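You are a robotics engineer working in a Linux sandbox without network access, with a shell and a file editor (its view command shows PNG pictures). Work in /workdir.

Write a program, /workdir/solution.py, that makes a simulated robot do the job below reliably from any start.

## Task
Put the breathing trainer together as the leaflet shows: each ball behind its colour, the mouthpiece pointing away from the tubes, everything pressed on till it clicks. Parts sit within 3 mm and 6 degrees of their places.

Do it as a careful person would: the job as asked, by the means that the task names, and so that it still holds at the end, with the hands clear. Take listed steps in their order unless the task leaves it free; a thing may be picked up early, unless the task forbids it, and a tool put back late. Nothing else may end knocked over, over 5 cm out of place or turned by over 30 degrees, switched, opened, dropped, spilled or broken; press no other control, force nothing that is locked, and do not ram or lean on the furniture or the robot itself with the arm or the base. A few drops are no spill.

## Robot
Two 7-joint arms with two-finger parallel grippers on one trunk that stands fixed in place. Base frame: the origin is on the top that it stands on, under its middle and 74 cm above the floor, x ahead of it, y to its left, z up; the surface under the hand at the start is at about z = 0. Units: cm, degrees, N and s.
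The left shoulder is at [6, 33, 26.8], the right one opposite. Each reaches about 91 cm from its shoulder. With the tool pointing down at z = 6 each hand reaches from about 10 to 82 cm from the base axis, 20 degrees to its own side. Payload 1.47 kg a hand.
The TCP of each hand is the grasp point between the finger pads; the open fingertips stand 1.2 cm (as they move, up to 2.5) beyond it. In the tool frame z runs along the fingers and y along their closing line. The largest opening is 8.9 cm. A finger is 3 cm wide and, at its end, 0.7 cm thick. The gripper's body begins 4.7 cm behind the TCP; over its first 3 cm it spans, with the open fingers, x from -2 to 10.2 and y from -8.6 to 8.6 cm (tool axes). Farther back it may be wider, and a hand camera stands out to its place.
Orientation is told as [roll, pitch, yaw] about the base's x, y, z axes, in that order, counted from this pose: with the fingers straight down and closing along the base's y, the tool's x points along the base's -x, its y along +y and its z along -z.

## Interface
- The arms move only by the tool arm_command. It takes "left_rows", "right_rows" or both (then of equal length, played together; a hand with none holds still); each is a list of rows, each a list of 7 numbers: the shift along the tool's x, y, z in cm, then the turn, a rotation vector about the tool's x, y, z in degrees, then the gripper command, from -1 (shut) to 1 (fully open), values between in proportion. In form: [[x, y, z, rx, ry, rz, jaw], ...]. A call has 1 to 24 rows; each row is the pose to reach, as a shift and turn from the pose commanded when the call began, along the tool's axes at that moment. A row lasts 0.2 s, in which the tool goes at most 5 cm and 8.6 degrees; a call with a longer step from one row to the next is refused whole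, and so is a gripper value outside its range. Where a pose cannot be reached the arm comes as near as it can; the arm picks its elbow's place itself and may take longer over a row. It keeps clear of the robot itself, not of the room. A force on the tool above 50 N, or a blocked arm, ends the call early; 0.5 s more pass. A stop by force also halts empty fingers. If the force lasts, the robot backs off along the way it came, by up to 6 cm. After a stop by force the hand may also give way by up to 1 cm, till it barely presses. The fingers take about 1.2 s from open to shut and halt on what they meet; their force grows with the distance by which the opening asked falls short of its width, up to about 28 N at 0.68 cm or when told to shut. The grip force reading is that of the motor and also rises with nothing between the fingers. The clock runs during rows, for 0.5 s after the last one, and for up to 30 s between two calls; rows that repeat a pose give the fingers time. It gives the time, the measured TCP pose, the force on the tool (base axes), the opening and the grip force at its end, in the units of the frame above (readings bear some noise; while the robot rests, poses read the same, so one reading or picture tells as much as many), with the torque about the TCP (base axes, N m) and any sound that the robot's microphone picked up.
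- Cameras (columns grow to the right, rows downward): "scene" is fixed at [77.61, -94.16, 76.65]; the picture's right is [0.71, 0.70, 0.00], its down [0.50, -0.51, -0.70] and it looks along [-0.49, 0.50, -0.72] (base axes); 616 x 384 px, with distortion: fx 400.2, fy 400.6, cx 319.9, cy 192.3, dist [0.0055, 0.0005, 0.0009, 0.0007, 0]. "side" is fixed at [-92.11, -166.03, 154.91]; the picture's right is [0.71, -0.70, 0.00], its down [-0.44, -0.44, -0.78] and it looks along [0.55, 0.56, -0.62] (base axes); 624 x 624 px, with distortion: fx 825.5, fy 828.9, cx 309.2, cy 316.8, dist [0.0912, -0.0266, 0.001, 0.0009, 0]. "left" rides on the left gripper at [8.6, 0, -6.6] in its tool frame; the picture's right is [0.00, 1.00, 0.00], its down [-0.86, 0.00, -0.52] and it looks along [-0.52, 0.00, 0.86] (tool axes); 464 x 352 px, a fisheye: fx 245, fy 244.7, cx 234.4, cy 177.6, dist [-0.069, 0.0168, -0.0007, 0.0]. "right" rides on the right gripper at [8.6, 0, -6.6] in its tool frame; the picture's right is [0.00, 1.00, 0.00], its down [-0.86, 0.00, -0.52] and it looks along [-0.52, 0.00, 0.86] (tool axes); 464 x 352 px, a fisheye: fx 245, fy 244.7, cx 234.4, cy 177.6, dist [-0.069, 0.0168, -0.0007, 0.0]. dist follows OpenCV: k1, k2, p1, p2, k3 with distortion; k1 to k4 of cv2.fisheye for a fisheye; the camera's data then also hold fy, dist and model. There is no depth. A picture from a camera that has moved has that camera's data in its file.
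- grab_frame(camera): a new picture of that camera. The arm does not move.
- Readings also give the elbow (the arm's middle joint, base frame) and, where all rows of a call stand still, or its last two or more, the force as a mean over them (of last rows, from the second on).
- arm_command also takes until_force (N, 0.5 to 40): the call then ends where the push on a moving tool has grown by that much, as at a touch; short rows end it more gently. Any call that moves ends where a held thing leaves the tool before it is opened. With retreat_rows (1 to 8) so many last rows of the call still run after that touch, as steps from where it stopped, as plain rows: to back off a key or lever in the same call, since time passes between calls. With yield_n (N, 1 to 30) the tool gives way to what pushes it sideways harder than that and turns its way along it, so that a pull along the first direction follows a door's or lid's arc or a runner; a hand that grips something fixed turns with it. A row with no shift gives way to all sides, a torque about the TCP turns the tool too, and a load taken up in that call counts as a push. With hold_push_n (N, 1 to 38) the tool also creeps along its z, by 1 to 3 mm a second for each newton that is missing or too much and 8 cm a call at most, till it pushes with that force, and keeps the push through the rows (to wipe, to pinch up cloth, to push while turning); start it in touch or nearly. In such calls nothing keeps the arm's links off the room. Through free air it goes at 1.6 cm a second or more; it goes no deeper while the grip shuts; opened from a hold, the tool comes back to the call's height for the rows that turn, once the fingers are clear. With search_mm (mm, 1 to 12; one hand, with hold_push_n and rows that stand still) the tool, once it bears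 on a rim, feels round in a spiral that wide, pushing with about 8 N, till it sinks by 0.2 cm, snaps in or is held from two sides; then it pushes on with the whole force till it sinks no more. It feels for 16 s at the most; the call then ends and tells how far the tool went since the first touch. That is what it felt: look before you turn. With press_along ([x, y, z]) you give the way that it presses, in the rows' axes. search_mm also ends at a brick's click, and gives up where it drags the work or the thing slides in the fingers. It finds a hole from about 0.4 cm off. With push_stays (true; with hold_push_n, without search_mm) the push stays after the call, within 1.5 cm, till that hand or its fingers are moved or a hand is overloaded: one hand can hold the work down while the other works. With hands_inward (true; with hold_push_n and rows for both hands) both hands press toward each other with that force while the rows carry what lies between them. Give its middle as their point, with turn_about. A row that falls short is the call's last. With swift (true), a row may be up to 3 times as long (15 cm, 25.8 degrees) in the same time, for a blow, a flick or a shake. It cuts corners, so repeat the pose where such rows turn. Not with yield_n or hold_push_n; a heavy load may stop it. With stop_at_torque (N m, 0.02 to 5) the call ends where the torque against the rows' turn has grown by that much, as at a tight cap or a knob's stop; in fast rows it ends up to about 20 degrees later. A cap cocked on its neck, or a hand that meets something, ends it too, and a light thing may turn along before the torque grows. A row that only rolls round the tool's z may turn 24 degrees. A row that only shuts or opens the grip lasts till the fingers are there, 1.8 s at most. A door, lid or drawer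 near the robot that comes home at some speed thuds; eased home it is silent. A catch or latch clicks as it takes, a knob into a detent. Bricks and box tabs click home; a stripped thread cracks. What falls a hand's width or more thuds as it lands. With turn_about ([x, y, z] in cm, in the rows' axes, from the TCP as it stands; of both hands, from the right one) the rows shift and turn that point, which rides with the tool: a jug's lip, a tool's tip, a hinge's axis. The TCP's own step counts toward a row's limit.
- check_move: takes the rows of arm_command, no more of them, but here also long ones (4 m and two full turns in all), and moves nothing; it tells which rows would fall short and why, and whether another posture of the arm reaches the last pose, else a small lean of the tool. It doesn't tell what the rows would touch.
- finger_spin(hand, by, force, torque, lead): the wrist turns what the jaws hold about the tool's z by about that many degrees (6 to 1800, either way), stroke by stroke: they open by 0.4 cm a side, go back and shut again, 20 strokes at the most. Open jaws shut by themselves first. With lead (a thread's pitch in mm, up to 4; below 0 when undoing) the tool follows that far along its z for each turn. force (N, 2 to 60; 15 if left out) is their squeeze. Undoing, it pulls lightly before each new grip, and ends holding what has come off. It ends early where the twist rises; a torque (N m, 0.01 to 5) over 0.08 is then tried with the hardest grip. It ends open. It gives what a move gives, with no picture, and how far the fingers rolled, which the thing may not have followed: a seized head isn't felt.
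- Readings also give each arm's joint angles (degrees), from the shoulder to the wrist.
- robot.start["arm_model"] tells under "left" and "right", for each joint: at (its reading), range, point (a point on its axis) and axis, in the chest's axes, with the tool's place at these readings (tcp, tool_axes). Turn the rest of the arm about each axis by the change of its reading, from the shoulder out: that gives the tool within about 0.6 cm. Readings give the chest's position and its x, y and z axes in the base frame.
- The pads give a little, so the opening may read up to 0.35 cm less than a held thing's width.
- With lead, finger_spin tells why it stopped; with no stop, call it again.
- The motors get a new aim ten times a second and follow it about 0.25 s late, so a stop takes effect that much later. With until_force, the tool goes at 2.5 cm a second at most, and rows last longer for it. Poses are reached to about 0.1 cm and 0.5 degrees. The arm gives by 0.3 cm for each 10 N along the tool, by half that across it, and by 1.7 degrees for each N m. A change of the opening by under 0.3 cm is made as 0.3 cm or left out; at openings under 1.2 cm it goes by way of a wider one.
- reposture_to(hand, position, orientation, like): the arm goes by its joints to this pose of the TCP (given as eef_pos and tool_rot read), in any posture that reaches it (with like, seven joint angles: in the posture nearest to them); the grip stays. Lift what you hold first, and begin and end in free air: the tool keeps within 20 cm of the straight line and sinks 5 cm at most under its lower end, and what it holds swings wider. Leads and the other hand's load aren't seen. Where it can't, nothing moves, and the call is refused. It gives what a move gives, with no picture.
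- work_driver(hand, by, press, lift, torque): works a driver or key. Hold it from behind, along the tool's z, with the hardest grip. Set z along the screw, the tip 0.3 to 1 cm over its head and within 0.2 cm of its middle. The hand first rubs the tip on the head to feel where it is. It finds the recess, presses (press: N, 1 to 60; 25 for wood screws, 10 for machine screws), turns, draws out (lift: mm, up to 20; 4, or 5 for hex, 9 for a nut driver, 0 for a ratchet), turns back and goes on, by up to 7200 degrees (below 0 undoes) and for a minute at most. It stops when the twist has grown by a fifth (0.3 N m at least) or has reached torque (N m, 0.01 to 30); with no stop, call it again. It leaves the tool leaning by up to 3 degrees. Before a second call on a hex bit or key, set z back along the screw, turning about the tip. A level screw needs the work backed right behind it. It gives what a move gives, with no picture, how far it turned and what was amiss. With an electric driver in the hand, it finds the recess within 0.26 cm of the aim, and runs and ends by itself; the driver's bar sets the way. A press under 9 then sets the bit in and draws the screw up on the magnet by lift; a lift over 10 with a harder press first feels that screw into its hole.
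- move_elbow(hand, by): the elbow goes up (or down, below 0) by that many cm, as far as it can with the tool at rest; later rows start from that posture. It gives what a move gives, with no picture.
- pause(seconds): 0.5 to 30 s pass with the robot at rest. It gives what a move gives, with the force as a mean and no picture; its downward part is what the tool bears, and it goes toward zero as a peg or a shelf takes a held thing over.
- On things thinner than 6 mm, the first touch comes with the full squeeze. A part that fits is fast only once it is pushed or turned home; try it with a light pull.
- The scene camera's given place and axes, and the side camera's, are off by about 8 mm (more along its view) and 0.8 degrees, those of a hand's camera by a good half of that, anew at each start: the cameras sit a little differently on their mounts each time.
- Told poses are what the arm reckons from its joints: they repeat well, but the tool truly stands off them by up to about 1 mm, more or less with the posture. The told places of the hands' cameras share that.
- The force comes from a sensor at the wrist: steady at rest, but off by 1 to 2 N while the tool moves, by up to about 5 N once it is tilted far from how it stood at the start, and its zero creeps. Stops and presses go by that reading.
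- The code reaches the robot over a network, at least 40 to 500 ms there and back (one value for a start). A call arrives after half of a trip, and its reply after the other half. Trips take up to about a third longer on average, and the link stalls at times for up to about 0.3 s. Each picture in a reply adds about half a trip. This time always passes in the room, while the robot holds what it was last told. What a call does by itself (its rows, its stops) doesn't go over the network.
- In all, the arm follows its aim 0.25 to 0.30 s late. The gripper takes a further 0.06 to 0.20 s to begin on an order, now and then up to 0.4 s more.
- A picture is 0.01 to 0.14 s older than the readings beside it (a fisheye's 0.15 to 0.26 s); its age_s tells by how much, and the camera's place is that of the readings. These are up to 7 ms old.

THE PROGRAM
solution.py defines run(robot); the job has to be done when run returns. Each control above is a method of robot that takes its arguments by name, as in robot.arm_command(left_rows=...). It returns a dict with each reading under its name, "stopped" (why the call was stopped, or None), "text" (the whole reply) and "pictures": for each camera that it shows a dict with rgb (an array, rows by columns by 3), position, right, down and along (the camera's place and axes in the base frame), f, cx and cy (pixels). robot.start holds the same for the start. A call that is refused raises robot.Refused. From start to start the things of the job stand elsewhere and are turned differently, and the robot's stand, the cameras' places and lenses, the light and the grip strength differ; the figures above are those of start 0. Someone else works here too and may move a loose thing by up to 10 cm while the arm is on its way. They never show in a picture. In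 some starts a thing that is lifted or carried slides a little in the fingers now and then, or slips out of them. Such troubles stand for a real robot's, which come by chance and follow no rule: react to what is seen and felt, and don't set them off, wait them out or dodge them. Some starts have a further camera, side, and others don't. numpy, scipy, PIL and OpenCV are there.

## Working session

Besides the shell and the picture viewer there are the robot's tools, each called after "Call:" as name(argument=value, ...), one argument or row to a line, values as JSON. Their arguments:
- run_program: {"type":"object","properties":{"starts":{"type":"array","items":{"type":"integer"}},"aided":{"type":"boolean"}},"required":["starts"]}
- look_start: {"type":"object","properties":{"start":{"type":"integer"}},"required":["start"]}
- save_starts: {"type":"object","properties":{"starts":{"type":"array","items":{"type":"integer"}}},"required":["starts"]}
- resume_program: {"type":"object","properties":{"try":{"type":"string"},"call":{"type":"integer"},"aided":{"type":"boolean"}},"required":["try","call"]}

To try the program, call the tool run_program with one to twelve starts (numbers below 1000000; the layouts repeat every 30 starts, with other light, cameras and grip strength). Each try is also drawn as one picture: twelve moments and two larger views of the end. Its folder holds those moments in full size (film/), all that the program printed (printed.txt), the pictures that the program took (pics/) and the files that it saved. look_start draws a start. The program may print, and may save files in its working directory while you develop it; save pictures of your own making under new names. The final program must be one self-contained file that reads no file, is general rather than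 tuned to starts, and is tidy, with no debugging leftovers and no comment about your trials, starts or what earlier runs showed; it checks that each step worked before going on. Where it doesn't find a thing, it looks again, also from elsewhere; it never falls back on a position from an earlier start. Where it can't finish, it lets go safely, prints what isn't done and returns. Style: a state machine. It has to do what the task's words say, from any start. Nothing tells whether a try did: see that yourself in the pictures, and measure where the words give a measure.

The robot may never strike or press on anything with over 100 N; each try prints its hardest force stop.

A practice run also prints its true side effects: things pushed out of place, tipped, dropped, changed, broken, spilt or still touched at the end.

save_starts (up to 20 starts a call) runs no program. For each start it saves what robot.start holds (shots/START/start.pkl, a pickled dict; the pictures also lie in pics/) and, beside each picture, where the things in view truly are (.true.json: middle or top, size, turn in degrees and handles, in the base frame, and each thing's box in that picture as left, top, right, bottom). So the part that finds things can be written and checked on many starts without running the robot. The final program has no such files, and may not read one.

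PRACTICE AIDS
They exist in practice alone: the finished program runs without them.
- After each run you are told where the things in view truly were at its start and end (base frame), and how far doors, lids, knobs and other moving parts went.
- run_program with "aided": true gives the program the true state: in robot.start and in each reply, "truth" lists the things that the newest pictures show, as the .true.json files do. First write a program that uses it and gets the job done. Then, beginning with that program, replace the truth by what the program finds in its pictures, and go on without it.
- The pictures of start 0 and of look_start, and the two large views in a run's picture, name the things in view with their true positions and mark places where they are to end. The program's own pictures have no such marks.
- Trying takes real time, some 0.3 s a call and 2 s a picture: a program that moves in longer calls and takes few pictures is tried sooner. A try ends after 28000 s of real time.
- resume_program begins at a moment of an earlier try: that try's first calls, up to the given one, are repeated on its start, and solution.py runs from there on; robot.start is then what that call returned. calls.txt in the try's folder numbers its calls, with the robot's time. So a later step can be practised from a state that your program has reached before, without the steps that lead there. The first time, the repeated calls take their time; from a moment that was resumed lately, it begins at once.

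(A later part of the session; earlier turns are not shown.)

Call:
run_program(
  starts=[210,211,212,213,214,215,216,217,218,219],
)

```text
start 210: the program ran to its end; ended at 688 s after 436 calls; force stops 0; side effects: none; picture: runs/041_start210/film.png
truly, at the start (base frame, cm): trainer base middle [25.7, -48.5, 6.9], turned -41.0 degrees; red ball middle [23.8, -30.8, 1.7], turned 169.0 degrees; yellow ball middle [26.1, -19.0, 1.7], turned 169.0 degrees; green ball middle [26.1, -26.5, 1.7], turned -137.0 degrees; clear tube middle [34.0, -20.5, 6.4], turned 169.0 degrees; clear tube middle [32.8, -26.4, 6.4], turned 169.0 degrees; clear tube middle [31.6, -32.3, 6.4], turned 169.0 degrees; trainer cover middle [45.5, -78.9, 0.9], turned 68.0 degrees; air filter middle [19.5, -65.4, 1.9], turned -168.0 degrees; mouthpiece middle [24.2, -75.7, 1.2], turned -62.0 degrees; blue lead middle [38.5, -10.3, 0.2]; red lead middle [38.4, -1.3, 0.2]; lead chart middle [59.1, 16.0, 8.9], turned -90.0 degrees; blue plug middle [23.7, -8.0, 0.6], turned -90.0 degrees; red plug middle [23.7, -3.6, 0.6], turned -90.0 degrees; blue plug middle [23.7, -12.6, 0.6], turned -90.0 degrees
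truly, at the end (base frame, cm): trainer base middle [16.4, -47.0, 6.9], turned -40.0 degrees; red ball middle [14.2, -42.1, 2.7], turned 110.0 degrees; yellow ball middle [17.1, -44.5, 2.7], turned 30.0 degrees; green ball middle [20.0, -46.9, 2.7], turned 165.0 degrees; clear tube middle [20.0, -46.9, 7.4], turned 80.0 degrees; clear tube middle [17.1, -44.5, 7.4], turned 80.0 degrees; clear tube middle [14.2, -42.0, 7.4], turned 140.0 degrees; trainer cover middle [17.9, -45.2, 13.4], turned -40.0 degrees; air filter middle [18.1, -52.4, 3.5], turned 62.0 degrees; mouthpiece middle [17.4, -53.2, 6.0], turned -41.0 degrees; filter holder middle [27.0, -64.0, 0.5], turned -90.0 degrees; peg drainer middle [28.9, -25.7, 1.0], turned -101.0 degrees; leaflet middle [55.4, -45.7, 13.3], turned -99.0 degrees; blue plug middle [23.7, -12.6, 0.6], turned -90.0 degrees
study_base: the base is not where it was
feel: the cover did not find its seat
All steps are made.

start 211: the program ran to its end; ended at 583 s after 348 calls; force stops 0; side effects: none; picture: runs/041_start211/film.png
truly, at the start (base frame, cm): trainer base middle [15.2, -50.3, 6.9], turned -56.0 degrees; red ball middle [26.8, -30.6, 1.7], turned 151.0 degrees; yellow ball middle [32.6, -20.1, 1.7], turned 151.0 degrees; green ball middle [29.7, -25.4, 1.7], turned 151.0 degrees; clear tube middle [39.6, -24.0, 6.4], turned 151.0 degrees; clear tube middle [36.7, -29.3, 6.4], turned 151.0 degrees; clear tube middle [33.8, -34.5, 6.4], turned 151.0 degrees; trainer cover middle [33.4, -53.0, 0.9], turned 72.0 degrees; air filter middle [19.8, -63.8, 1.9], turned 168.0 degrees; mouthpiece middle [33.2, -72.8, 1.6], turned -99.0 degrees; lead chart middle [59.1, 16.0, 8.9], turned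 -90.0 degrees; red lead middle [38.4, -1.3, 0.2]; blue lead middle [38.5, -10.3, 0.2]; filter holder middle [27.0, -64.0, 0.5], turned -90.0 degrees; pad board middle [30.5, 16.0, 1.4], turned -90.0 degrees; red plug middle [23.7, 1.0, 0.6], turned -90.0 degrees
truly, at the end (base frame, cm): trainer base middle [15.4, -50.2, 6.9], turned -56.0 degrees; red ball middle [14.7, -44.7, 2.7], turned 91.0 degrees; yellow ball middle [16.7, -47.9, 2.7], turned -30.0 degrees; green ball middle [18.9, -51.0, 2.7], turned 31.0 degrees; clear tube middle [16.8, -47.9, 7.4], turned 79.0 degrees; clear tube middle [14.6, -44.8, 7.4], turned 79.0 degrees; clear tube middle [18.9, -51.0, 7.4], turned 107.0 degrees; trainer cover middle [17.4, -48.8, 13.4], turned -57.0 degrees; air filter middle [15.6, -55.8, 3.5], turned 97.0 degrees; mouthpiece middle [14.8, -56.4, 6.0], turned -55.0 degrees; filter holder middle [27.0, -64.0, 0.5], turned -90.0 degrees; peg drainer middle [33.1, -27.3, 1.0], turned -119.0 degrees
pick: the part slipped out of the fingers
All steps are made.

start 212: the program ran to its end; ended at 703 s after 420 calls; force stops 0; side effects: none; picture: runs/041_start212/film.png
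truly, at the start (base frame, cm): trainer base middle [16.8, -8.2, 6.9], turned 12.0 degrees; red ball middle [21.9, 7.5, 1.7], turned -149.0 degrees; yellow ball middle [15.7, 17.8, 1.7], turned -149.0 degrees; green ball middle [18.8, 12.6, 1.7], turned -149.0 degrees; clear tube middle [22.6, 21.9, 6.4], turned -149.0 degrees; clear tube middle [25.7, 16.7, 6.4], turned -149.0 degrees; clear tube middle [28.8, 11.6, 6.4], turned -149.0 degrees; trainer cover middle [28.4, -25.0, 0.9], turned 89.0 degrees; air filter middle [2.2, -15.9, 1.9], turned 179.0 degrees; mouthpiece middle [16.4, -20.8, 1.2], turned 8.0 degrees; leaflet middle [49.9, -15.1, 13.3], turned -91.0 degrees; blue lead middle [33.5, 34.7, 0.2]; filter holder middle [22.0, -19.0, 0.5], turned -90.0 degrees; peg drainer middle [22.3, 14.7, 1.0], turned -59.0 degrees; red lead middle [33.4, 43.7, 0.2]; blue plug middle [18.7, 32.4, 0.6], turned -90.0 degrees
truly, at the end (base frame, cm): trainer base middle [16.7, -8.4, 6.9], turned 10.0 degrees; red ball middle [11.6, -6.9, 2.7], turned 13.0 degrees; yellow ball middle [15.2, -6.2, 2.7], turned -149.0 degrees; green ball middle [18.9, -5.5, 2.7], turned 45.0 degrees; clear tube middle [19.0, -5.6, 7.4], turned -125.0 degrees; clear tube middle [15.2, -6.3, 7.4], turned 100.0 degrees; clear tube middle [11.5, -6.9, 7.4], turned -170.0 degrees; trainer cover middle [16.3, -6.1, 13.4], turned 10.0 degrees; air filter middle [22.0, -10.5, 3.5], turned -6.0 degrees; mouthpiece middle [22.2, -11.6, 6.0], turned 11.0 degrees; filter holder middle [22.0, -19.0, 0.5], turned -90.0 degrees; leaflet middle [49.9, -15.1, 13.3], turned -91.0 degrees; peg drainer middle [22.2, 14.7, 1.0], turned -59.0 degrees
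pick: the filter is not where it was
All steps are made. The last look could not confirm: tube behind the yellow dot, tube behind the green dot.

start 213: the program ran to its end; ended at 622 s after 413 calls; force stops 0; side effects: none; picture: runs/041_start213/film.png
truly, at the start (base frame, cm): trainer base middle [22.2, -49.2, 6.9], turned -36.0 degrees; red ball middle [28.9, -31.8, 1.7], turned 176.0 degrees; yellow ball middle [29.7, -19.8, 1.7], turned 176.0 degrees; green ball middle [30.5, -27.9, 1.7], turned 69.0 degrees; clear tube middle [37.7, -20.4, 6.4], turned 176.0 degrees; clear tube middle [37.3, -26.4, 6.4], turned 176.0 degrees; clear tube middle [36.9, -32.3, 6.4], turned 176.0 degrees; trainer cover middle [39.6, -76.0, 0.9], turned -180.0 degrees; air filter middle [38.7, -47.1, 1.9], turned -98.0 degrees; mouthpiece middle [20.6, -76.2, 1.6], turned -82.0 degrees; leaflet middle [56.5, -45.4, 13.3], turned -96.0 degrees; red lead middle [38.4, -1.3, 0.2]; blue lead middle [38.5, -10.3, 0.2]; red plug middle [23.7, -3.6, 0.6], turned -90.0 degrees; blue plug middle [23.7, -8.0, 0.6], turned -90.0 degrees; red plug middle [23.7, 1.0, 0.6], turned -90.0 degrees
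truly, at the end (base frame, cm): trainer base middle [16.0, -55.1, 6.9], turned -37.0 degrees; red ball middle [13.6, -50.2, 2.7], turned 110.0 degrees; yellow ball middle [16.6, -52.5, 2.7], turned 66.0 degrees; green ball middle [19.7, -54.8, 2.7], turned -106.0 degrees; clear tube middle [19.6, -54.8, 7.4], turned 143.0 degrees; clear tube middle [16.6, -52.5, 7.4], turned 83.0 degrees; clear tube middle [13.5, -50.2, 7.4], turned 144.0 degrees; trainer cover middle [17.5, -53.1, 13.4], turned -37.0 degrees; air filter middle [18.0, -60.3, 3.5], turned -105.0 degrees; mouthpiece middle [17.4, -61.2, 6.0], turned -37.0 degrees; filter holder middle [27.0, -64.0, 0.5], turned -90.0 degrees; peg drainer middle [33.3, -26.1, 1.0], turned -94.0 degrees; leaflet middle [56.5, -45.4, 13.3], turned -96.0 degrees
study_base: the base is not where it was
feel: the cover did not find its seat
All steps are made.

start 214: the program ran to its end; ended at 494 s after 324 calls; force stops 0; side effects: none; picture: runs/041_start214/film.png
truly, at the start (base frame, cm): trainer base middle [22.8, -51.0, 6.9], turned 17.0 degrees; red ball middle [17.1, -30.8, 1.7], turned -180.0 degrees; yellow ball middle [15.2, -17.6, 1.7], turned -167.0 degrees; green ball middle [17.1, -24.8, 1.7], turned -180.0 degrees; clear tube middle [25.0, -18.8, 6.4], turned -180.0 degrees; clear tube middle [25.1, -24.8, 6.4], turned -180.0 degrees; clear tube middle [25.1, -30.8, 6.4], turned -180.0 degrees; trainer cover middle [43.9, -75.1, 0.9], turned 154.0 degrees; air filter middle [36.9, -61.5, 1.9], turned 159.0 degrees; mouthpiece middle [14.1, -71.0, 1.6], turned -95.0 degrees; red lead middle [38.4, -1.3, 0.2]; blue lead middle [38.5, -10.3, 0.2]; red plug middle [23.7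, -3.6, 0.6], turned -90.0 degrees; blue plug middle [23.7, -8.0, 0.6], turned -90.0 degrees; red plug middle [23.7, 1.0, 0.6], turned -90.0 degrees; blue plug middle [23.7, -12.6, 0.6], turned -90.0 degrees
truly, at the end (base frame, cm): trainer base middle [22.9, -51.2, 6.9], turned 17.0 degrees; red ball middle [17.5, -50.4, 2.7], turned -139.0 degrees; yellow ball middle [21.1, -49.3, 2.7], turned -35.0 degrees; green ball middle [24.8, -48.1, 2.7], turned 149.0 degrees; clear tube middle [24.8, -48.2, 7.4], turned 2.0 degrees; clear tube middle [21.1, -49.3, 7.4], turned 152.0 degrees; clear tube middle [17.5, -50.4, 7.4], turned 152.0 degrees; trainer cover middle [22.2, -49.0, 13.4], turned 17.0 degrees; air filter middle [28.4, -52.7, 3.5], turned 161.0 degrees; mouthpiece middle [28.7, -53.7, 6.0], turned 17.0 degrees; filter holder middle [27.0, -64.0, 0.5], turned -90.0 degrees; leaflet middle [58.0, -42.8, 13.3], turned -88.0 degrees; peg drainer middle [21.0, -24.8, 1.0], turned -90.0 degrees
All steps are made.

start 215: the program ran to its end; ended at 684 s after 455 calls; force stops 0; side effects: none; picture: runs/041_start215/film.png
truly, at the start (base frame, cm): trainer base middle [16.9, -15.5, 6.9], turned 76.0 degrees; red ball middle [11.2, 2.4, 1.7], turned 175.0 degrees; yellow ball middle [12.2, 14.4, 1.7], turned 175.0 degrees; green ball middle [11.7, 8.4, 1.7], turned 175.0 degrees; clear tube middle [20.2, 13.7, 6.4], turned 175.0 degrees; clear tube middle [19.7, 7.7, 6.4], turned 175.0 degrees; clear tube middle [19.1, 1.7, 6.4], turned 175.0 degrees; trainer cover middle [38.4, -10.9, 0.9], turned 78.0 degrees; air filter middle [28.9, -28.1, 1.9], turned -111.0 degrees; mouthpiece middle [11.9, -41.1, 1.2], turned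 112.0 degrees; leaflet middle [54.6, -15.5, 13.3], turned -91.0 degrees; filter holder middle [22.0, -29.0, 0.5], turned -90.0 degrees; blue lead middle [33.5, 24.7, 0.2]; peg drainer middle [15.7, 8.1, 1.0], turned -95.0 degrees; blue plug middle [18.7, 22.4, 0.6], turned -90.0 degrees; red lead middle [33.4, 33.7, 0.2]
truly, at the end (base frame, cm): trainer base middle [16.7, -15.4, 6.9], turned 76.0 degrees; red ball middle [13.3, -19.6, 2.7], turned -133.0 degrees; yellow ball middle [14.2, -15.9, 2.7], turned 114.0 degrees; green ball middle [15.1, -12.2, 2.7], turned 158.0 degrees; clear tube middle [15.0, -12.2, 7.4], turned -88.0 degrees; clear tube middle [14.1, -15.9, 7.4], turned -28.0 degrees; clear tube middle [13.2, -19.6, 7.4], turned 17.0 degrees; trainer cover middle [14.4, -14.8, 13.4], turned 76.0 degrees; air filter middle [20.8, -11.5, 3.5], turned -110.0 degrees; mouthpiece middle [21.8, -11.7, 6.0], turned 75.0 degrees; filter holder middle [22.0, -29.0, 0.5], turned -90.0 degrees; peg drainer middle [15.6, 8.0, 1.0], turned -95.0 degrees; leaflet middle [54.6, -15.5, 13.3], turned -91.0 degrees; blue plug middle [18.7, 22.4, 0.6], turned -90.0 degrees
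square_up: the mouthpiece is not in its seat
All steps are made.

start 216: the program ran to its end; ended at 688 s after 364 calls; force stops 0; side effects: none; picture: runs/041_start216/film.png
truly, at the start (base frame, cm): trainer base middle [30.3, -47.3, 6.9], turned 95.0 degrees; red ball middle [16.9, -29.6, 1.7], turned 150.0 degrees; yellow ball middle [22.8, -19.2, 1.7], turned 150.0 degrees; green ball middle [19.8, -24.4, 1.7], turned 150.0 degrees; clear tube middle [29.8, -23.2, 6.4], turned 150.0 degrees; clear tube middle [26.8, -28.4, 6.4], turned 150.0 degrees; clear tube middle [23.8, -33.6, 6.4], turned 150.0 degrees; trainer cover middle [44.8, -69.3, 0.9], turned -88.0 degrees; air filter middle [17.1, -48.3, 1.9], turned -22.0 degrees; mouthpiece middle [27.1, -71.9, 1.6], turned -72.0 degrees; blue lead middle [38.4, -10.3, 0.2]; red lead middle [38.4, -1.3, 0.2]; blue plug middle [23.7, -8.0, 0.6], turned -90.0 degrees; red plug middle [23.7, -3.6, 0.6], turned -90.0 degrees; blue plug middle [23.7, -12.6, 0.6], turned -90.0 degrees; red plug middle [23.7, 1.0, 0.6], turned -90.0 degrees
truly, at the end (base frame, cm): trainer base middle [33.6, -45.8, 6.9], turned 2.0 degrees; red ball middle [28.5, -43.6, 2.7], turned -123.0 degrees; yellow ball middle [32.3, -43.4, 2.7], turned -80.0 degrees; green ball middle [36.1, -43.2, 2.7], turned 104.0 degrees; clear tube middle [36.2, -43.3, 7.4], turned -133.0 degrees; clear tube middle [32.4, -43.5, 7.4], turned 137.0 degrees; clear tube middle [28.6, -43.6, 7.4], turned 122.0 degrees; trainer cover middle [33.5, -43.4, 13.4], turned 3.0 degrees; air filter middle [38.5, -48.6, 3.5], turned -80.0 degrees; mouthpiece middle [38.5, -49.7, 6.0], turned 2.0 degrees; leaflet middle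 [51.3, -36.9, 13.3], turned -88.0 degrees; filter holder middle [27.0, -64.0, 0.5], turned -90.0 degrees; peg drainer middle [23.2, -26.4, 1.0], turned -120.0 degrees; blue plug middle [23.7, -12.6, 0.6], turned -90.0 degrees; blue lead middle [38.4, -10.3, 0.2]
align: the base is not where it was
All steps are made.

start 217: the program ran to its end; ended at 715 s after 422 calls; force stops 0; side effects: none; picture: runs/041_start217/film.png
truly, at the start (base frame, cm): trainer base middle [30.0, -4.5, 6.9], turned 179.0 degrees; red ball middle [23.0, 6.0, 1.7], turned 180.0 degrees; yellow ball middle [23.0, 18.0, 1.7], turned 180.0 degrees; green ball middle [23.0, 12.0, 1.7], turned 180.0 degrees; clear tube middle [31.0, 18.0, 6.4], turned 180.0 degrees; clear tube middle [31.0, 12.0, 6.4], turned 180.0 degrees; clear tube middle [31.0, 6.0, 6.4], turned 180.0 degrees; trainer cover middle [38.2, -24.1, 0.9], turned -104.0 degrees; air filter middle [11.5, -7.5, 1.9], turned -80.0 degrees; mouthpiece middle [21.4, -16.3, 1.2], turned 101.0 degrees; blue lead middle [38.5, 29.7, 0.2]; peg drainer middle [27.0, 12.0, 1.0], turned -90.0 degrees; blue plug middle [23.7, 27.4, 0.6], turned -90.0 degrees; red lead middle [38.4, 38.7, 0.2]; leaflet middle [59.3, -19.5, 13.3], turned -92.0 degrees; blue plug middle [23.7, 32.0, 0.6], turned -90.0 degrees
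truly, at the end (base frame, cm): trainer base middle [30.4, -5.1, 6.9], turned -179.0 degrees; red ball middle [35.4, -7.4, 2.7], turned 165.0 degrees; yellow ball middle [31.6, -7.5, 2.7], turned 121.0 degrees; green ball middle [27.6, -7.5, 2.7], turned 29.0 degrees; clear tube middle [31.5, -7.5, 7.4], turned 120.0 degrees; clear tube middle [35.3, -7.4, 7.4], turned -150.0 degrees; clear tube middle [27.7, -7.5, 7.4], turned -75.0 degrees; trainer cover middle [30.4, -7.5, 13.4], turned -179.0 degrees; air filter middle [25.6, -2.1, 3.5], turned -19.0 degrees; mouthpiece middle [25.6, -1.1, 6.0], turned 180.0 degrees; peg drainer middle [27.0, 12.0, 1.0], turned -90.0 degrees; filter holder middle [27.0, -24.0, 0.5], turned -90.0 degrees; blue plug middle [23.7, 27.4, 0.6], turned -90.0 degrees; leaflet middle [59.3, -19.5, 13.3], turned -92.0 degrees; blue lead middle [38.5, 29.7, 0.2]; blue plug middle [23.7, 32.0, 0.6], turned -90.0 degrees
pick: the cover is not where it was
All steps are made.

start 218: the program ran to its end; ended at 579 s after 382 calls; force stops 0; side effects: none; picture: runs/041_start218/film.png
truly, at the start (base frame, cm): trainer base middle [23.1, -46.0, 6.9], turned -63.0 degrees; red ball middle [26.9, -26.8, 1.7], turned 171.0 degrees; yellow ball middle [28.8, -15.0, 1.7], turned 171.0 degrees; green ball middle [27.9, -20.9, 1.7], turned 171.0 degrees; clear tube middle [36.7, -16.3, 6.4], turned 171.0 degrees; clear tube middle [35.8, -22.2, 6.4], turned 171.0 degrees; clear tube middle [34.8, -28.1, 6.4], turned 171.0 degrees; trainer cover middle [38.7, -56.2, 0.9], turned -81.0 degrees; air filter middle [17.5, -65.2, 1.9], turned -111.0 degrees; mouthpiece middle [24.5, -70.4, 1.2], turned -117.0 degrees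; blue lead middle [38.5, -5.3, 0.2]; red lead middle [38.4, 3.7, 0.2]; blue plug middle [23.7, -3.0, 0.6], turned -90.0 degrees; blue plug middle [23.7, -7.6, 0.6], turned -90.0 degrees; red plug middle [23.7, 1.4, 0.6], turned -90.0 degrees; red plug middle [23.7, 6.0, 0.6], turned -90.0 degrees
truly, at the end (base frame, cm): trainer base middle [23.1, -46.3, 6.9], turned -63.0 degrees; red ball middle [23.1, -40.8, 2.7], turned 110.0 degrees; yellow ball middle [24.7, -44.1, 2.7], turned 90.0 degrees; green ball middle [26.4, -47.6, 2.7], turned 72.0 degrees; clear tube middle [26.4, -47.6, 7.4], turned 87.0 degrees; clear tube middle [24.7, -44.2, 7.4], turned 71.0 degrees; clear tube middle [23.0, -40.8, 7.4], turned 177.0 degrees; trainer cover middle [25.2, -45.2, 13.4], turned -63.0 degrees; air filter middle [22.5, -51.9, 3.5], turned 111.0 degrees; mouthpiece middle [21.6, -52.4, 6.0], turned -63.0 degrees; filter holder middle [27.0, -59.0, 0.5], turned -90.0 degrees; leaflet middle [55.2, -50.9, 13.3], turned -86.0 degrees; peg drainer middle [31.8, -21.6, 1.0], turned -99.0 degrees
pick: the part slipped out of the fingers
All steps are made.

start 219: the program ran to its end; ended at 601 s after 381 calls; force stops 0; side effects: none; picture: runs/041_start219/film.png
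truly, at the start (base frame, cm): trainer base middle [22.6, -32.0, 6.9], turned 85.0 degrees; red ball middle [16.5, -17.9, 1.7], turned -159.0 degrees; yellow ball middle [12.2, -6.7, 1.7], turned -159.0 degrees; green ball middle [14.7, -15.4, 1.7], turned -11.0 degrees; clear tube middle [19.7, -3.8, 6.4], turned -159.0 degrees; clear tube middle [21.8, -9.4, 6.4], turned -159.0 degrees; clear tube middle [24.0, -15.0, 6.4], turned -159.0 degrees; trainer cover middle [36.3, -60.5, 0.9], turned -17.0 degrees; air filter middle [33.0, -28.7, 1.9], turned 46.0 degrees; mouthpiece middle [20.1, -60.1, 1.6], turned -52.0 degrees; leaflet middle [53.1, -25.3, 13.3], turned -95.0 degrees; blue lead middle [33.5, 4.7, 0.2]; peg drainer middle [18.1, -10.9, 1.0], turned -69.0 degrees; blue plug middle [18.7, 2.4, 0.6], turned -90.0 degrees; red lead middle [33.4, 13.7, 0.2]; blue plug middle [18.7, 7.0, 0.6], turned -90.0 degrees
truly, at the end (base frame, cm): trainer base middle [22.9, -32.1, 6.9], turned 86.0 degrees; red ball middle [20.2, -36.9, 2.7], turned 89.0 degrees; yellow ball middle [20.4, -33.1, 2.7], turned -173.0 degrees; green ball middle [20.7, -29.3, 2.7], turned -7.0 degrees; clear tube middle [20.7, -29.3, 7.4], turned -154.0 degrees; clear tube middle [20.4, -33.1, 7.4], turned 160.0 degrees; clear tube middle [20.2, -36.9, 7.4], turned 100.0 degrees; trainer cover middle [20.5, -32.0, 13.4], turned 86.0 degrees; air filter middle [26.2, -27.6, 3.5], turned 26.0 degrees; mouthpiece middle [27.3, -27.7, 6.0], turned 85.0 degrees; filter holder middle [22.0, -49.0, 0.5], turned -90.0 degrees; peg drainer middle [18.5, -11.1, 1.0], turned -68.0 degrees; leaflet middle [53.1, -25.3, 13.3], turned -95.0 degrees; blue plug middle [18.7, 2.4, 0.6], turned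 -90.0 degrees; blue lead middle [33.5, 4.7, 0.2]; blue plug middle [18.7, 7.0, 0.6], turned -90.0 degrees
feel: the cover did not find its seat
All steps are made.
```

```bash
cd /workdir; python3 dev/sum.py 041 700 | sed -E 's/\| (red|yel|gre) //g'; for s in 210 213 219; do echo == $s; awk '/plan \(.cover/{f=1} /plan \(.filter/{f=0} f' runs/041_start$s/log.txt | grep -E "bear|sink|plan|hold0|SLID" | cut -c1-140; done
```

```text
041_start210 !!base is not where it was@36 F F | tub t0.11 P0.02* | tub t0.10 P-0.01* | tub t0.12 P0.09* | cov t0.48 t0.43 t0.35 t0.54 t0.49 !!cover did not find its seat@297 t0.58 t0.13 P0.01* V | fil t0.12 P0.03* V | mou> | mou t0.57 P0.06* END
041_start211 F | tub | tub t0.11 P0.03* | tub t0.71 t0.12 P0.04* F | tub t0.09 P-0.02* | cov t0.16 P0.07* | fil t0.17 P0.05* | mou t0.58 P0.04* END
041_start212 F | tub t0.13 P0.02* | tub t0.08 P0.02* | tub t0.14 P0.03* | cov t0.13 P0.01* V | fil> !!filter is not where it was@262 F | fil t0.17 P0.08* V | mou> | mou t0.59 SLID P-0.01* END
041_start213 !!base is not where it was@36 F F | tub t0.10 P-0.01* | tub t0.69 t0.71 t0.10 P0.02* | tub t0.11 P0.03* | cov t0.63 t0.51 t0.55 t0.48 t0.50 !!cover did not find its seat@302 t0.64 t0.54 t0.61 t0.18 P0.18 P0.11* | fil t0.15 P0.04* | mou t0.55 SLID P0.01* END
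041_start214 F | tub t0.11 P0.03* | tub t0.11 P0.00* | tub t0.11 P-0.02* | cov t0.16 P-0.02* | fil t0.13 P0.05* | mou t0.60 SLID P0.18* END
041_start215 F | tub t0.10 P-0.01* | tub t0.69 t0.13 P0.01* | tub t0.74 t0.72 t0.73 t0.14 P0.03* SLID | cov SLID t0.15 P0.05* | fil t0.15 V | mou> V | mou> SLID | mou> | mou t0.59 SLID !!mouthpiece is not in its seat@421 SLID SLID t0.94 t0.60 SLID P0.17* END
041_start216 F | bas> V | bas> | tub !!base is not where it was@93 F t0.11 P-0.00* | tub t0.10 P0.00* | tub t0.10 P0.03* SLID | cov t0.14 P0.05* | fil t0.18 P0.06* | mou SLID t0.54 P-0.00* END
041_start217 F | tub t0.10 P0.00* | tub t0.08 P-0.07* F | tub t0.65 t0.60 t0.07 P-0.03* | cov !!cover is not where it was@251 F | cov t0.11 P0.03* | fil t0.16 P0.05* V | mou> | mou> | mou t0.59 SLID P0.03* END
041_start218 F | tub t0.16 P0.05* | tub t0.11 P0.00* | tub t0.10 P0.00* | cov F | cov t0.14 P0.06* | fil t1.00 t0.20 P0.08* V | mou> | mou SLID t0.62 P0.10* END
041_start219 F | tub t0.13 P0.06* | tub t0.15 P0.03* | tub t0.11 P0.01* SLID | cov t0.44 t0.36 t0.42 t0.38 t0.38 !!cover did not find its seat@280 t0.43 t0.14 P0.03* | fil t0.15 P0.05* | mou t0.57 SLID P-0.04* END
== 210
   plan ('cover', True, 'lean 0>0 cost 2.9', '[45.32 -79.14 0.00]', '[17.86 -45.15 12.50]')
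   hold0 0.98/168 0.97 bias [0.21 -0.08 -0.06 -0.20 0.03 0.08] at [45.41 -79.19 0.92]
   bear 0 short [0.06 -0.02 0.48] cop [0.88 -0.65] F [-2.7, 2.9, 6.5]  n 264
   bear 0 short [0.01 -0.00 0.43] cop [1.86 -1.17] F [-2.4, 4.2, 8.3]  n 271
   bear 0 short [-0.03 0.05 0.35] cop [-0.85 2.18] F [1.6, 2.2, 5.3]  n 278
   bear 0 short [0.01 -0.16 0.54] cop [2.06 -0.22] F [1.0, 0.6, 6.6]  n 286
   bear 0 short [-0.01 -0.08 0.49] cop [2.34 -2.90] F [-0.5, 3.2, 7.0]  n 294
   bear 0 short [0.09 -0.06 0.58] cop [2.14 -2.01] F [-2.5, -0.3, 5.7]  n 310
   bear 0 short [-0.02 0.12 0.13] cop [-1.52 1.25] F [-0.9, 2.5, 5.8]  n 317
   sink True [0.28 20.20] short [-0.02 0.11 0.01] F [-1.1, 1.2, -0.3] ['heard: snap'] n 318
== 213
   plan ('cover', True, 'lean 0>0 cost 0.6', '[39.78 -75.98 0.00]', '[17.42 -52.94 12.50]')
   hold0 1.00/156 1.00 bias [-0.00 0.03 -0.07 -0.10 0.13 0.16] at [39.68 -75.91 0.89]
   bear 0 short [0.08 -0.04 0.63] cop [-0.67 0.61] F [-0.1, 1.0, 6.3]  n 272
   bear 0 short [-0.09 -0.02 0.51] cop [1.18 -1.10] F [-2.7, 2.6, 6.1]  n 278
   bear 0 short [0.00 -0.00 0.55] cop [0.76 -0.20] F [-3.6, 3.8, 8.5]  n 285
   bear 0 short [-0.04 0.03 0.48] cop [0.44 -0.71] F [-3.5, 3.6, 9.1]  n 293
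   bear 0 short [-0.06 0.05 0.50] cop [1.03 -1.64] F [-2.5, 2.3, 6.3]  n 299
   bear 0 short [0.06 -0.12 0.64] cop [-0.53 -0.32] F [-1.4, 2.3, 8.6]  n 315
   bear 0 short [-0.04 -0.09 0.54] cop [0.46 -0.52] F [-4.5, 1.4, 6.7]  n 322
   bear 0 short [0.04 0.04 0.61] cop [0.27 -0.33] F [-2.4, 3.2, 7.4]  n 328
   bear 0 short [-0.12 -0.01 0.18] cop [1.56 0.14] F [-3.3, 2.7, 7.3]  n 336
   sink True [0.33 18.70] short [-0.12 -0.03 0.18] F [-1.2, 1.3, 2.0] [] n 337
   sink True [0.34 27.60] short [-0.24 0.00 0.11] F [-0.2, 1.1, -0.8] ['heard: snap'] n 340
== 219
   plan ('cover', True, 'lean 11>11 cost 4.5', '[36.28 -60.60 0.00]', '[20.56 -31.89 12.50]')
   hold0 1.00/174 1.00 bias [-0.20 -0.08 0.01 0.40 -0.12 0.07] at [36.53 -60.67 0.88]
   bear 0 short [0.03 0.11 0.44] cop [-1.37 -0.81] F [-1.5, 2.6, 5.9]  n 246
   bear 0 short [0.01 0.10 0.36] cop [-0.33 4.33] F [-4.4, 1.9, 6.2]  n 253
   bear 0 short [0.03 0.06 0.42] cop [0.26 2.70] F [-2.4, 1.8, 5.9]  n 262
   bear 0 short [-0.01 0.03 0.38] cop [-0.44 4.08] F [-2.5, 1.3, 6.8]  n 269
   bear 0 short [-0.02 0.01 0.38] cop [0.74 6.39] F [-2.0, 1.1, 5.9]  n 277
   bear 0 short [0.06 0.08 0.43] cop [-0.70 3.91] F [-2.4, 1.7, 5.8]  n 294
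   bear 0 short [-0.01 0.10 0.14] cop [-1.46 -2.89] F [-1.4, 3.4, 6.2]  n 305
   sink True [0.29 19.80] short [-0.09 0.16 0.03] F [-2.2, -0.2, 1.1] ['heard: snap'] n 306
```

Call:
run_program(
  starts=[220,221,222,223,224,225,226,227,228,229],
)

```text
start 220: the program ran to its end; ended at 580 s after 319 calls; force stops 0; side effects: none; picture: runs/042_start220/film.png
truly, at the start (base frame, cm): trainer base middle [36.4, -42.7, 6.9], turned 14.0 degrees; red ball middle [18.7, -28.0, 1.7], turned -175.0 degrees; yellow ball middle [17.8, -16.0, 1.7], turned -175.0 degrees; green ball middle [18.3, -22.0, 1.7], turned -175.0 degrees; clear tube middle [25.8, -15.4, 6.4], turned -175.0 degrees; clear tube middle [26.2, -21.4, 6.4], turned -175.0 degrees; clear tube middle [26.7, -27.4, 6.4], turned -175.0 degrees; trainer cover middle [35.8, -64.9, 0.9], turned -112.0 degrees; air filter middle [21.7, -43.4, 1.9], turned -31.0 degrees; mouthpiece middle [27.3, -65.8, 1.6], turned -77.0 degrees; blue lead middle [38.5, -0.3, 0.2]; red lead middle [38.4, 8.7, 0.2]; leaflet middle [59.5, -33.0, 13.3], turned -92.0 degrees; blue plug middle [23.7, -2.6, 0.6], turned -90.0 degrees; blue plug middle [23.7, 2.0, 0.6], turned -90.0 degrees; red plug middle [23.7, 6.4, 0.6], turned -90.0 degrees
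truly, at the end (base frame, cm): trainer base middle [36.2, -42.4, 6.9], turned 14.0 degrees; red ball middle [30.9, -41.3, 2.7], turned -147.0 degrees; yellow ball middle [34.5, -40.4, 2.7], turned 38.0 degrees; green ball middle [38.3, -39.4, 2.7], turned 167.0 degrees; clear tube middle [38.2, -39.5, 7.4], turned -165.0 degrees; clear tube middle [34.5, -40.4, 7.4], turned 134.0 degrees; clear tube middle [30.9, -41.3, 7.4], turned 44.0 degrees; trainer cover middle [35.6, -40.1, 13.4], turned 15.0 degrees; air filter middle [41.6, -44.2, 3.5], turned -18.0 degrees; mouthpiece middle [41.9, -45.2, 6.0], turned 15.0 degrees; filter holder middle [27.0, -54.0, 0.5], turned -90.0 degrees; leaflet middle [59.5, -33.0, 13.3], turned -92.0 degrees; peg drainer middle [22.2, -21.6, 1.0], turned -86.0 degrees
All steps are made.

start 221: the program ran to its end; ended at 555 s after 361 calls; force stops 0; side effects: none; picture: runs/042_start221/film.png
truly, at the start (base frame, cm): trainer base middle [26.7, -46.2, 6.9], turned -6.0 degrees; red ball middle [18.6, -33.6, 1.7], turned -172.0 degrees; yellow ball middle [17.0, -21.7, 1.7], turned -172.0 degrees; green ball middle [17.8, -27.6, 1.7], turned -172.0 degrees; clear tube middle [24.9, -20.6, 6.4], turned -172.0 degrees; clear tube middle [25.7, -26.6, 6.4], turned -172.0 degrees; clear tube middle [26.5, -32.5, 6.4], turned -172.0 degrees; trainer cover middle [40.5, -73.6, 0.9], turned 104.0 degrees; air filter middle [12.1, -54.1, 1.9], turned 40.0 degrees; mouthpiece middle [26.3, -72.4, 1.2], turned 36.0 degrees; blue lead middle [38.4, -10.3, 0.2]; red lead middle [38.4, -1.3, 0.2]; blue plug middle [23.7, -8.0, 0.6], turned -90.0 degrees; red plug middle [23.7, -3.6, 0.6], turned -90.0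 degrees; blue plug middle [23.7, -12.6, 0.6], turned -90.0 degrees; lead chart middle [59.1, 16.0, 8.9], turned -90.0 degrees
truly, at the end (base frame, cm): trainer base middle [26.7, -45.9, 6.9], turned -6.0 degrees; red ball middle [22.0, -42.9, 2.7], turned -86.0 degrees; yellow ball middle [25.9, -43.4, 2.7], turned -137.0 degrees; green ball middle [29.7, -43.8, 2.7], turned 137.0 degrees; clear tube middle [29.7, -43.8, 7.4], turned 98.0 degrees; clear tube middle [25.9, -43.4, 7.4], turned -172.0 degrees; clear tube middle [22.1, -43.0, 7.4], turned 158.0 degrees; trainer cover middle [27.0, -43.5, 13.4], turned -6.0 degrees; air filter middle [31.1, -49.4, 3.5], turned 4.0 degrees; mouthpiece middle [31.0, -50.5, 6.0], turned -6.0 degrees; filter holder middle [27.0, -64.0, 0.5], turned -90.0 degrees; peg drainer middle [21.5, -26.9, 1.0], turned -82.0 degrees; leaflet middle [58.4, -46.6, 13.3], turned -90.0 degrees; blue plug middle [23.7, -12.6, 0.6], turned -90.0 degrees
All steps are made.

start 222: the program ran to its end; ended at 543 s after 336 calls; force stops 0; side effects: none; picture: runs/042_start222/film.png
truly, at the start (base frame, cm): trainer base middle [19.1, -54.2, 6.9], turned -23.0 degrees; red ball middle [23.9, -35.1, 1.7], turned -54.0 degrees; yellow ball middle [19.9, -24.6, 1.7], turned -178.0 degrees; green ball middle [20.2, -30.6, 1.7], turned -178.0 degrees; clear tube middle [27.9, -24.3, 6.4], turned -178.0 degrees; clear tube middle [28.2, -30.3, 6.4], turned -178.0 degrees; clear tube middle [28.4, -36.3, 6.4], turned -178.0 degrees; trainer cover middle [34.9, -57.3, 0.9], turned -96.0 degrees; air filter middle [3.1, -51.1, 1.9], turned -58.0 degrees; mouthpiece middle [22.1, -82.9, 1.6], turned -32.0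 degrees; red lead middle [33.4, -6.3, 0.2]; lead chart middle [54.1, 11.0, 8.9], turned -90.0 degrees; blue lead middle [33.5, -15.3, 0.2]; filter holder middle [22.0, -69.0, 0.5], turned -90.0 degrees; pad board middle [25.5, 11.0, 1.4], turned -90.0 degrees; red plug middle [18.7, -4.0, 0.6], turned -90.0 degrees
truly, at the end (base frame, cm): trainer base middle [19.2, -54.1, 6.9], turned -24.0 degrees; red ball middle [15.8, -50.0, 2.7], turned 23.0 degrees; yellow ball middle [19.2, -51.5, 2.7], turned -37.0 degrees; green ball middle [22.7, -52.9, 2.7], turned 152.0 degrees; clear tube middle [22.7, -53.0, 7.4], turned 141.0 degrees; clear tube middle [19.2, -51.5, 7.4], turned 111.0 degrees; clear tube middle [15.7, -49.9, 7.4], turned 157.0 degrees; trainer cover middle [20.2, -51.9, 13.4], turned -23.0 degrees; air filter middle [22.4, -58.8, 3.5], turned -82.0 degrees; mouthpiece middle [22.0, -59.7, 6.0], turned -24.0 degrees; filter holder middle [22.0, -69.0, 0.5], turned -90.0 degrees; leaflet middle [50.9, -60.8, 13.3], turned -90.0 degrees; peg drainer middle [24.1, -30.4, 1.0], turned -88.0 degrees
All steps are made.

start 223: the program ran to its end; ended at 553 s after 364 calls; force stops 0; side effects: none; picture: runs/042_start223/film.png
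truly, at the start (base frame, cm): trainer base middle [31.5, -49.0, 6.9], turned 129.0 degrees; red ball middle [21.0, -32.6, 1.7], turned -176.0 degrees; yellow ball middle [20.3, -20.6, 1.7], turned -176.0 degrees; green ball middle [24.5, -27.3, 1.7], turned 143.0 degrees; clear tube middle [28.3, -20.1, 6.4], turned -176.0 degrees; clear tube middle [28.6, -26.1, 6.4], turned -176.0 degrees; clear tube middle [29.0, -32.1, 6.4], turned -176.0 degrees; trainer cover middle [36.9, -76.3, 0.9], turned 175.0 degrees; air filter middle [15.0, -65.8, 1.9], turned -14.0 degrees; mouthpiece middle [24.2, -73.4, 1.2], turned -70.0 degrees; red lead middle [38.4, -1.3, 0.2]; blue lead middle [38.5, -10.3, 0.2]; lead chart middle [59.1, 16.0, 8.9], turned -90.0 degrees; red plug middle [23.7, -3.6, 0.6], turned -90.0 degrees; blue plug middle [23.7, -8.0, 0.6], turned -90.0 degrees; red plug middle [23.7, 1.0, 0.6], turned -90.0 degrees
truly, at the end (base frame, cm): trainer base middle [31.4, -48.7, 6.9], turned 129.0 degrees; red ball middle [32.7, -54.0, 2.7], turned 132.0 degrees; yellow ball middle [30.2, -51.1, 2.7], turned -2.0 degrees; green ball middle [27.8, -48.2, 2.7], turned 68.0 degrees; clear tube middle [27.8, -48.2, 7.4], turned 130.0 degrees; clear tube middle [30.2, -51.1, 7.4], turned 84.0 degrees; clear tube middle [32.6, -54.0, 7.4], turned -21.0 degrees; trainer cover middle [29.5, -50.3, 13.4], turned 130.0 degrees; air filter middle [30.6, -43.1, 3.5], turned 115.0 degrees; mouthpiece middle [31.4, -42.4, 6.0], turned 130.0 degrees; leaflet middle [57.6, -46.4, 13.3], turned -88.0 degrees; filter holder middle [27.0, -64.0, 0.5], turned -90.0 degrees; peg drainer middle [24.5, -26.3, 1.0], turned -87.0 degrees; blue plug middle [23.7, -12.6, 0.6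], turned -90.0 degrees; blue lead middle [38.5, -10.3, 0.2]; blue plug middle [23.7, -8.0, 0.6], turned -90.0 degrees
All steps are made.

start 224: the program ran to its end; ended at 558 s after 365 calls; force stops 0; side effects: none; picture: runs/042_start224/film.png
truly, at the start (base frame, cm): trainer base middle [24.8, -49.0, 6.9], turned 69.0 degrees; red ball middle [22.8, -28.8, 1.7], turned 145.0 degrees; yellow ball middle [29.6, -16.6, 1.7], turned 24.0 degrees; green ball middle [26.2, -23.9, 1.7], turned 145.0 degrees; clear tube middle [36.2, -23.5, 6.4], turned 145.0 degrees; clear tube middle [32.8, -28.4, 6.4], turned 145.0 degrees; clear tube middle [29.4, -33.4, 6.4], turned 145.0 degrees; trainer cover middle [11.6, -61.8, 0.9], turned 90.0 degrees; air filter middle [38.4, -51.6, 1.9], turned -64.0 degrees; mouthpiece middle [19.1, -71.7, 1.2], turned -29.0 degrees; red lead middle [38.4, -1.3, 0.2]; blue lead middle [38.5, -10.3, 0.2]; red plug middle [23.7, -3.6, 0.6], turned -90.0 degrees; red plug middle [23.7, 1.0, 0.6], turned -90.0 degrees; blue plug middle [23.7, -8.0, 0.6], turned -90.0 degrees; blue plug middle [23.7, -12.6, 0.6], turned -90.0 degrees
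truly, at the end (base frame, cm): trainer base middle [24.9, -48.7, 6.9], turned 69.0 degrees; red ball middle [20.9, -52.4, 2.7], turned 20.0 degrees; yellow ball middle [22.2, -48.9, 2.7], turned 170.0 degrees; green ball middle [23.6, -45.4, 2.7], turned 8.0 degrees; clear tube middle [23.6, -45.3, 7.4], turned 39.0 degrees; clear tube middle [22.3, -48.9, 7.4], turned -141.0 degrees; clear tube middle [20.9, -52.4, 7.4], turned 26.0 degrees; trainer cover middle [22.6, -47.8, 13.4], turned 69.0 degrees; air filter middle [29.4, -45.3, 3.5], turned -69.0 degrees; mouthpiece middle [30.4, -45.6, 6.0], turned 69.0 degrees; filter holder middle [27.0, -64.0, 0.5], turned -90.0 degrees; peg drainer middle [29.5, -26.2, 1.0], turned -125.0 degrees; leaflet middle [59.0, -47.2, 13.3], turned -92.0 degrees; blue plug middle [23.7, -12.6, 0.6], turned -90.0 degrees; blue lead middle [38.5, -10.3, 0.2]; blue plug middle [23.7, -8.0, 0.6], turned -90.0 degrees
All steps are made.

start 225: the program ran to its end; ended at 619 s after 358 calls; force stops 0; side effects: none; picture: runs/042_start225/film.png
truly, at the start (base frame, cm): trainer base middle [18.0, -16.1, 6.9], turned 179.0 degrees; red ball middle [10.1, 4.4, 1.7], turned 152.0 degrees; yellow ball middle [15.9, 14.9, 1.7], turned 152.0 degrees; green ball middle [13.0, 9.6, 1.7], turned 152.0 degrees; clear tube middle [22.9, 11.1, 6.4], turned 152.0 degrees; clear tube middle [20.0, 5.8, 6.4], turned 152.0 degrees; clear tube middle [17.2, 0.6, 6.4], turned 152.0 degrees; trainer cover middle [34.1, -7.3, 0.9], turned -93.0 degrees; air filter middle [35.0, -34.3, 1.9], turned 172.0 degrees; mouthpiece middle [14.5, -40.4, 1.6], turned -39.0 degrees; leaflet middle [53.8, -17.3, 13.3], turned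 -91.0 degrees; filter holder middle [22.0, -29.0, 0.5], turned -90.0 degrees; blue lead middle [33.5, 24.7, 0.2]; peg drainer middle [16.5, 7.7, 1.0], turned -118.0 degrees; blue plug middle [18.7, 22.4, 0.6], turned -90.0 degrees; red lead middle [33.4, 33.7, 0.2]
truly, at the end (base frame, cm): trainer base middle [18.2, -16.1, 6.9], turned -179.0 degrees; red ball middle [23.1, -18.4, 2.7], turned -93.0 degrees; yellow ball middle [19.2, -18.5, 2.7], turned -73.0 degrees; green ball middle [15.6, -18.6, 2.7], turned 20.0 degrees; clear tube middle [15.5, -18.5, 7.4], turned 91.0 degrees; clear tube middle [19.3, -18.5, 7.4], turned -59.0 degrees; clear tube middle [23.1, -18.5, 7.4], turned -180.0 degrees; trainer cover middle [18.2, -18.5, 13.4], turned -180.0 degrees; air filter middle [13.4, -13.2, 3.5], turned -156.0 degrees; mouthpiece middle [13.3, -12.1, 6.0], turned -179.0 degrees; filter holder middle [22.0, -29.0, 0.5], turned -90.0 degrees; peg drainer middle [16.5, 7.7, 1.0], turned -119.0 degrees; leaflet middle [53.8, -17.3, 13.3], turned -91.0 degrees; blue plug middle [18.7, 22.4, 0.6], turned -90.0 degrees
All steps are made.

start 226: the program ran to its end; ended at 477 s after 324 calls; force stops 0; side effects: none; picture: runs/042_start226/film.png
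truly, at the start (base frame, cm): trainer base middle [30.0, -48.6, 6.9], turned 8.0 degrees; red ball middle [19.4, -30.2, 1.7], turned 157.0 degrees; yellow ball middle [24.2, -19.2, 1.7], turned 157.0 degrees; green ball middle [20.5, -23.1, 1.7], turned -39.0 degrees; clear tube middle [31.5, -22.4, 6.4], turned 157.0 degrees; clear tube middle [29.1, -27.9, 6.4], turned 157.0 degrees; clear tube middle [26.8, -33.4, 6.4], turned 157.0 degrees; trainer cover middle [46.1, -69.0, 0.9], turned 172.0 degrees; air filter middle [12.1, -52.4, 1.9], turned -27.0 degrees; mouthpiece middle [20.1, -75.9, 1.6], turned -68.0 degrees; red lead middle [38.4, -1.3, 0.2]; blue lead middle [38.4, -10.3, 0.2]; lead chart middle [59.1, 16.0, 8.9], turned -90.0 degrees; red plug middle [23.7, -3.6, 0.6], turned -90.0 degrees; blue plug middle [23.7, -8.0, 0.6], turned -90.0 degrees; red plug middle [23.7, 1.0, 0.6], turned -90.0 degrees
truly, at the end (base frame, cm): trainer base middle [29.6, -48.6, 6.9], turned 8.0 degrees; red ball middle [24.5, -47.0, 2.7], turned 109.0 degrees; yellow ball middle [28.2, -46.4, 2.7], turned -172.0 degrees; green ball middle [32.0, -45.8, 2.7], turned -43.0 degrees; clear tube middle [31.9, -45.9, 7.4], turned 129.0 degrees; clear tube middle [28.2, -46.4, 7.4], turned -141.0 degrees; clear tube middle [24.4, -47.0, 7.4], turned 98.0 degrees; trainer cover middle [29.3, -46.3, 13.4], turned 8.0 degrees; air filter middle [34.8, -50.9, 3.5], turned 11.0 degrees; mouthpiece middle [35.0, -51.9, 6.0], turned 9.0 degrees; filter holder middle [27.0, -64.0, 0.5], turned -90.0 degrees; leaflet middle [55.0, -39.1, 13.3], turned -102.0 degrees; peg drainer middle [25.3, -26.2, 1.0], turned -113.0 degrees; blue plug middle [23.7, -12.6, 0.6], turned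 -90.0 degrees
All steps are made.

start 227: the program ran to its end; ended at 706 s after 361 calls; force stops 0; side effects: none; picture: runs/042_start227/film.png
truly, at the start (base frame, cm): trainer base middle [21.0, -53.0, 6.9], turned -87.0 degrees; red ball middle [23.1, -38.3, 1.7], turned -158.0 degrees; yellow ball middle [18.5, -27.2, 1.7], turned -158.0 degrees; green ball middle [22.0, -30.7, 1.7], turned 94.0 degrees; clear tube middle [26.0, -24.2, 6.4], turned -158.0 degrees; clear tube middle [28.2, -29.8, 6.4], turned -158.0 degrees; clear tube middle [30.5, -35.3, 6.4], turned -158.0 degrees; trainer cover middle [34.1, -73.5, 0.9], turned 103.0 degrees; air filter middle [9.2, -59.6, 1.9], turned 4.0 degrees; mouthpiece middle [10.5, -75.0, 1.6], turned -34.0 degrees; red lead middle [33.4, -6.3, 0.2]; blue lead middle [33.4, -15.3, 0.2]; lead chart middle [54.1, 11.0, 8.9], turned -90.0 degrees; filter holder middle [22.0, -69.0, 0.5], turned -90.0 degrees; pad board middle [25.5, 11.0, 1.4], turned -90.0 degrees; red plug middle [18.7, -4.0, 0.6], turned -90.0 degrees
truly, at the end (base frame, cm): trainer base middle [21.1, -52.6, 6.9], turned -86.0 degrees; red ball middle [23.2, -47.6, 2.7], turned -34.0 degrees; yellow ball middle [23.5, -51.4, 2.7], turned 81.0 degrees; green ball middle [23.8, -55.2, 2.7], turned -9.0 degrees; clear tube middle [23.7, -55.1, 7.4], turned 108.0 degrees; clear tube middle [23.4, -51.3, 7.4], turned 48.0 degrees; clear tube middle [23.2, -47.5, 7.4], turned -11.0 degrees; trainer cover middle [23.5, -52.4, 13.4], turned -87.0 degrees; air filter middle [18.4, -57.6, 3.5], turned -37.0 degrees; mouthpiece middle [17.4, -57.6, 6.0], turned -86.0 degrees; filter holder middle [22.0, -69.0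, 0.5], turned -90.0 degrees; peg drainer middle [24.5, -31.2, 1.0], turned -68.0 degrees; leaflet middle [52.3, -51.7, 13.3], turned -88.0 degrees; blue plug middle [18.7, -17.6, 0.6], turned -90.0 degrees
pick: the filter is not where it was
All steps are made.

start 228: the program ran to its end; ended at 524 s after 312 calls; force stops 0; side effects: none; picture: runs/042_start228/film.png
truly, at the start (base frame, cm): trainer base middle [18.9, -13.3, 6.9], turned 6.0 degrees; red ball middle [12.6, 2.6, 1.7], turned 173.0 degrees; yellow ball middle [14.0, 14.5, 1.7], turned 173.0 degrees; green ball middle [13.3, 8.5, 1.7], turned 173.0 degrees; clear tube middle [22.0, 13.5, 6.4], turned 173.0 degrees; clear tube middle [21.2, 7.6, 6.4], turned 173.0 degrees; clear tube middle [20.5, 1.6, 6.4], turned 173.0 degrees; trainer cover middle [35.7, -30.2, 0.9], turned 87.0 degrees; air filter middle [24.0, -47.1, 1.9], turned 32.0 degrees; mouthpiece middle [27.2, -39.9, 1.6], turned -62.0 degrees; leaflet middle [53.8, -13.4, 13.3], turned -90.0 degrees; blue lead middle [33.5, 24.7, 0.2]; peg drainer middle [17.3, 8.1, 1.0], turned -97.0 degrees; blue plug middle [18.7, 22.4, 0.6], turned -90.0 degrees; filter holder middle [22.0, -29.0, 0.5], turned -90.0 degrees; red lead middle [33.4, 33.7, 0.2]
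truly, at the end (base frame, cm): trainer base middle [18.9, -13.3, 6.9], turned 6.0 degrees; red ball middle [13.8, -11.3, 2.7], turned 114.0 degrees; yellow ball middle [17.5, -11.0, 2.7], turned 38.0 degrees; green ball middle [21.3, -10.6, 2.7], turned -157.0 degrees; clear tube middle [21.3, -10.6, 7.4], turned 171.0 degrees; clear tube middle [17.5, -11.0, 7.4], turned 155.0 degrees; clear tube middle [13.8, -11.4, 7.4], turned 126.0 degrees; trainer cover middle [18.6, -10.9, 13.4], turned 5.0 degrees; air filter middle [23.9, -15.8, 3.5], turned 49.0 degrees; mouthpiece middle [24.1, -16.8, 6.0], turned 6.0 degrees; filter holder middle [22.0, -29.0, 0.5], turned -90.0 degrees; peg drainer middle [17.2, 8.0, 1.0], turned -97.0 degrees; leaflet middle [53.8, -13.4, 13.3], turned -90.0 degrees; blue plug middle [18.7, 22.4, 0.6], turned -90.0 degrees
All steps are made. The last look could not confirm: tube behind the yellow dot, tube behind the green dot.

start 229: the program ran to its end; ended at 770 s after 436 calls; force stops 0; side effects: none; picture: runs/042_start229/film.png
truly, at the start (base frame, cm): trainer base middle [23.5, -39.9, 6.9], turned -149.0 degrees; red ball middle [17.5, -23.7, 1.7], turned -163.0 degrees; yellow ball middle [13.8, -12.1, 1.7], turned -162.0 degrees; green ball middle [24.0, -24.4, 1.7], turned -74.0 degrees; clear tube middle [21.4, -9.7, 6.4], turned -162.0 degrees; clear tube middle [23.3, -15.4, 6.4], turned -162.0 degrees; clear tube middle [25.1, -21.1, 6.4], turned -162.0 degrees; trainer cover middle [38.4, -48.9, 0.9], turned 105.0 degrees; air filter middle [37.5, -36.8, 1.9], turned 158.0 degrees; mouthpiece middle [18.7, -55.1, 1.2], turned 56.0 degrees; blue lead middle [38.5, -0.3, 0.2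]; red lead middle [38.4, 8.7, 0.2]; blue plug middle [23.7, -2.6, 0.6], turned -90.0 degrees; blue plug middle [23.7, 2.0, 0.6], turned -90.0 degrees; leaflet middle [58.8, -38.4, 13.3], turned -86.0 degrees; red plug middle [23.7, 6.4, 0.6], turned -90.0 degrees
truly, at the end (base frame, cm): trainer base middle [26.9, -39.7, 6.9], turned 93.0 degrees; red ball middle [24.7, -44.7, 2.7], turned 16.0 degrees; yellow ball middle [24.5, -40.8, 2.7], turned 155.0 degrees; green ball middle [24.4, -37.1, 2.7], turned -32.0 degrees; clear tube middle [24.4, -37.1, 7.4], turned -73.0 degrees; clear tube middle [24.5, -40.9, 7.4], turned 47.0 degrees; clear tube middle [24.7, -44.7, 7.4], turned 96.0 degrees; trainer cover middle [24.5, -39.8, 13.4], turned 93.0 degrees; air filter middle [29.7, -34.7, 3.5], turned -125.0 degrees; mouthpiece middle [30.7, -34.7, 6.0], turned 93.0 degrees; filter holder middle [27.0, -54.0, 0.5], turned -90.0 degrees; peg drainer middle [19.5, -16.8, 1.0], turned -72.0 degrees; leaflet middle [58.8, -38.4, 13.3], turned -86.0 degrees; blue plug middle [23.7, -2.6, 0.6], turned -90.0 degrees; blue lead middle [38.5, -0.3, 0.2]; blue plug middle [23.7, 2.0, 0.6], turned -90.0 degrees
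All steps are made.
```

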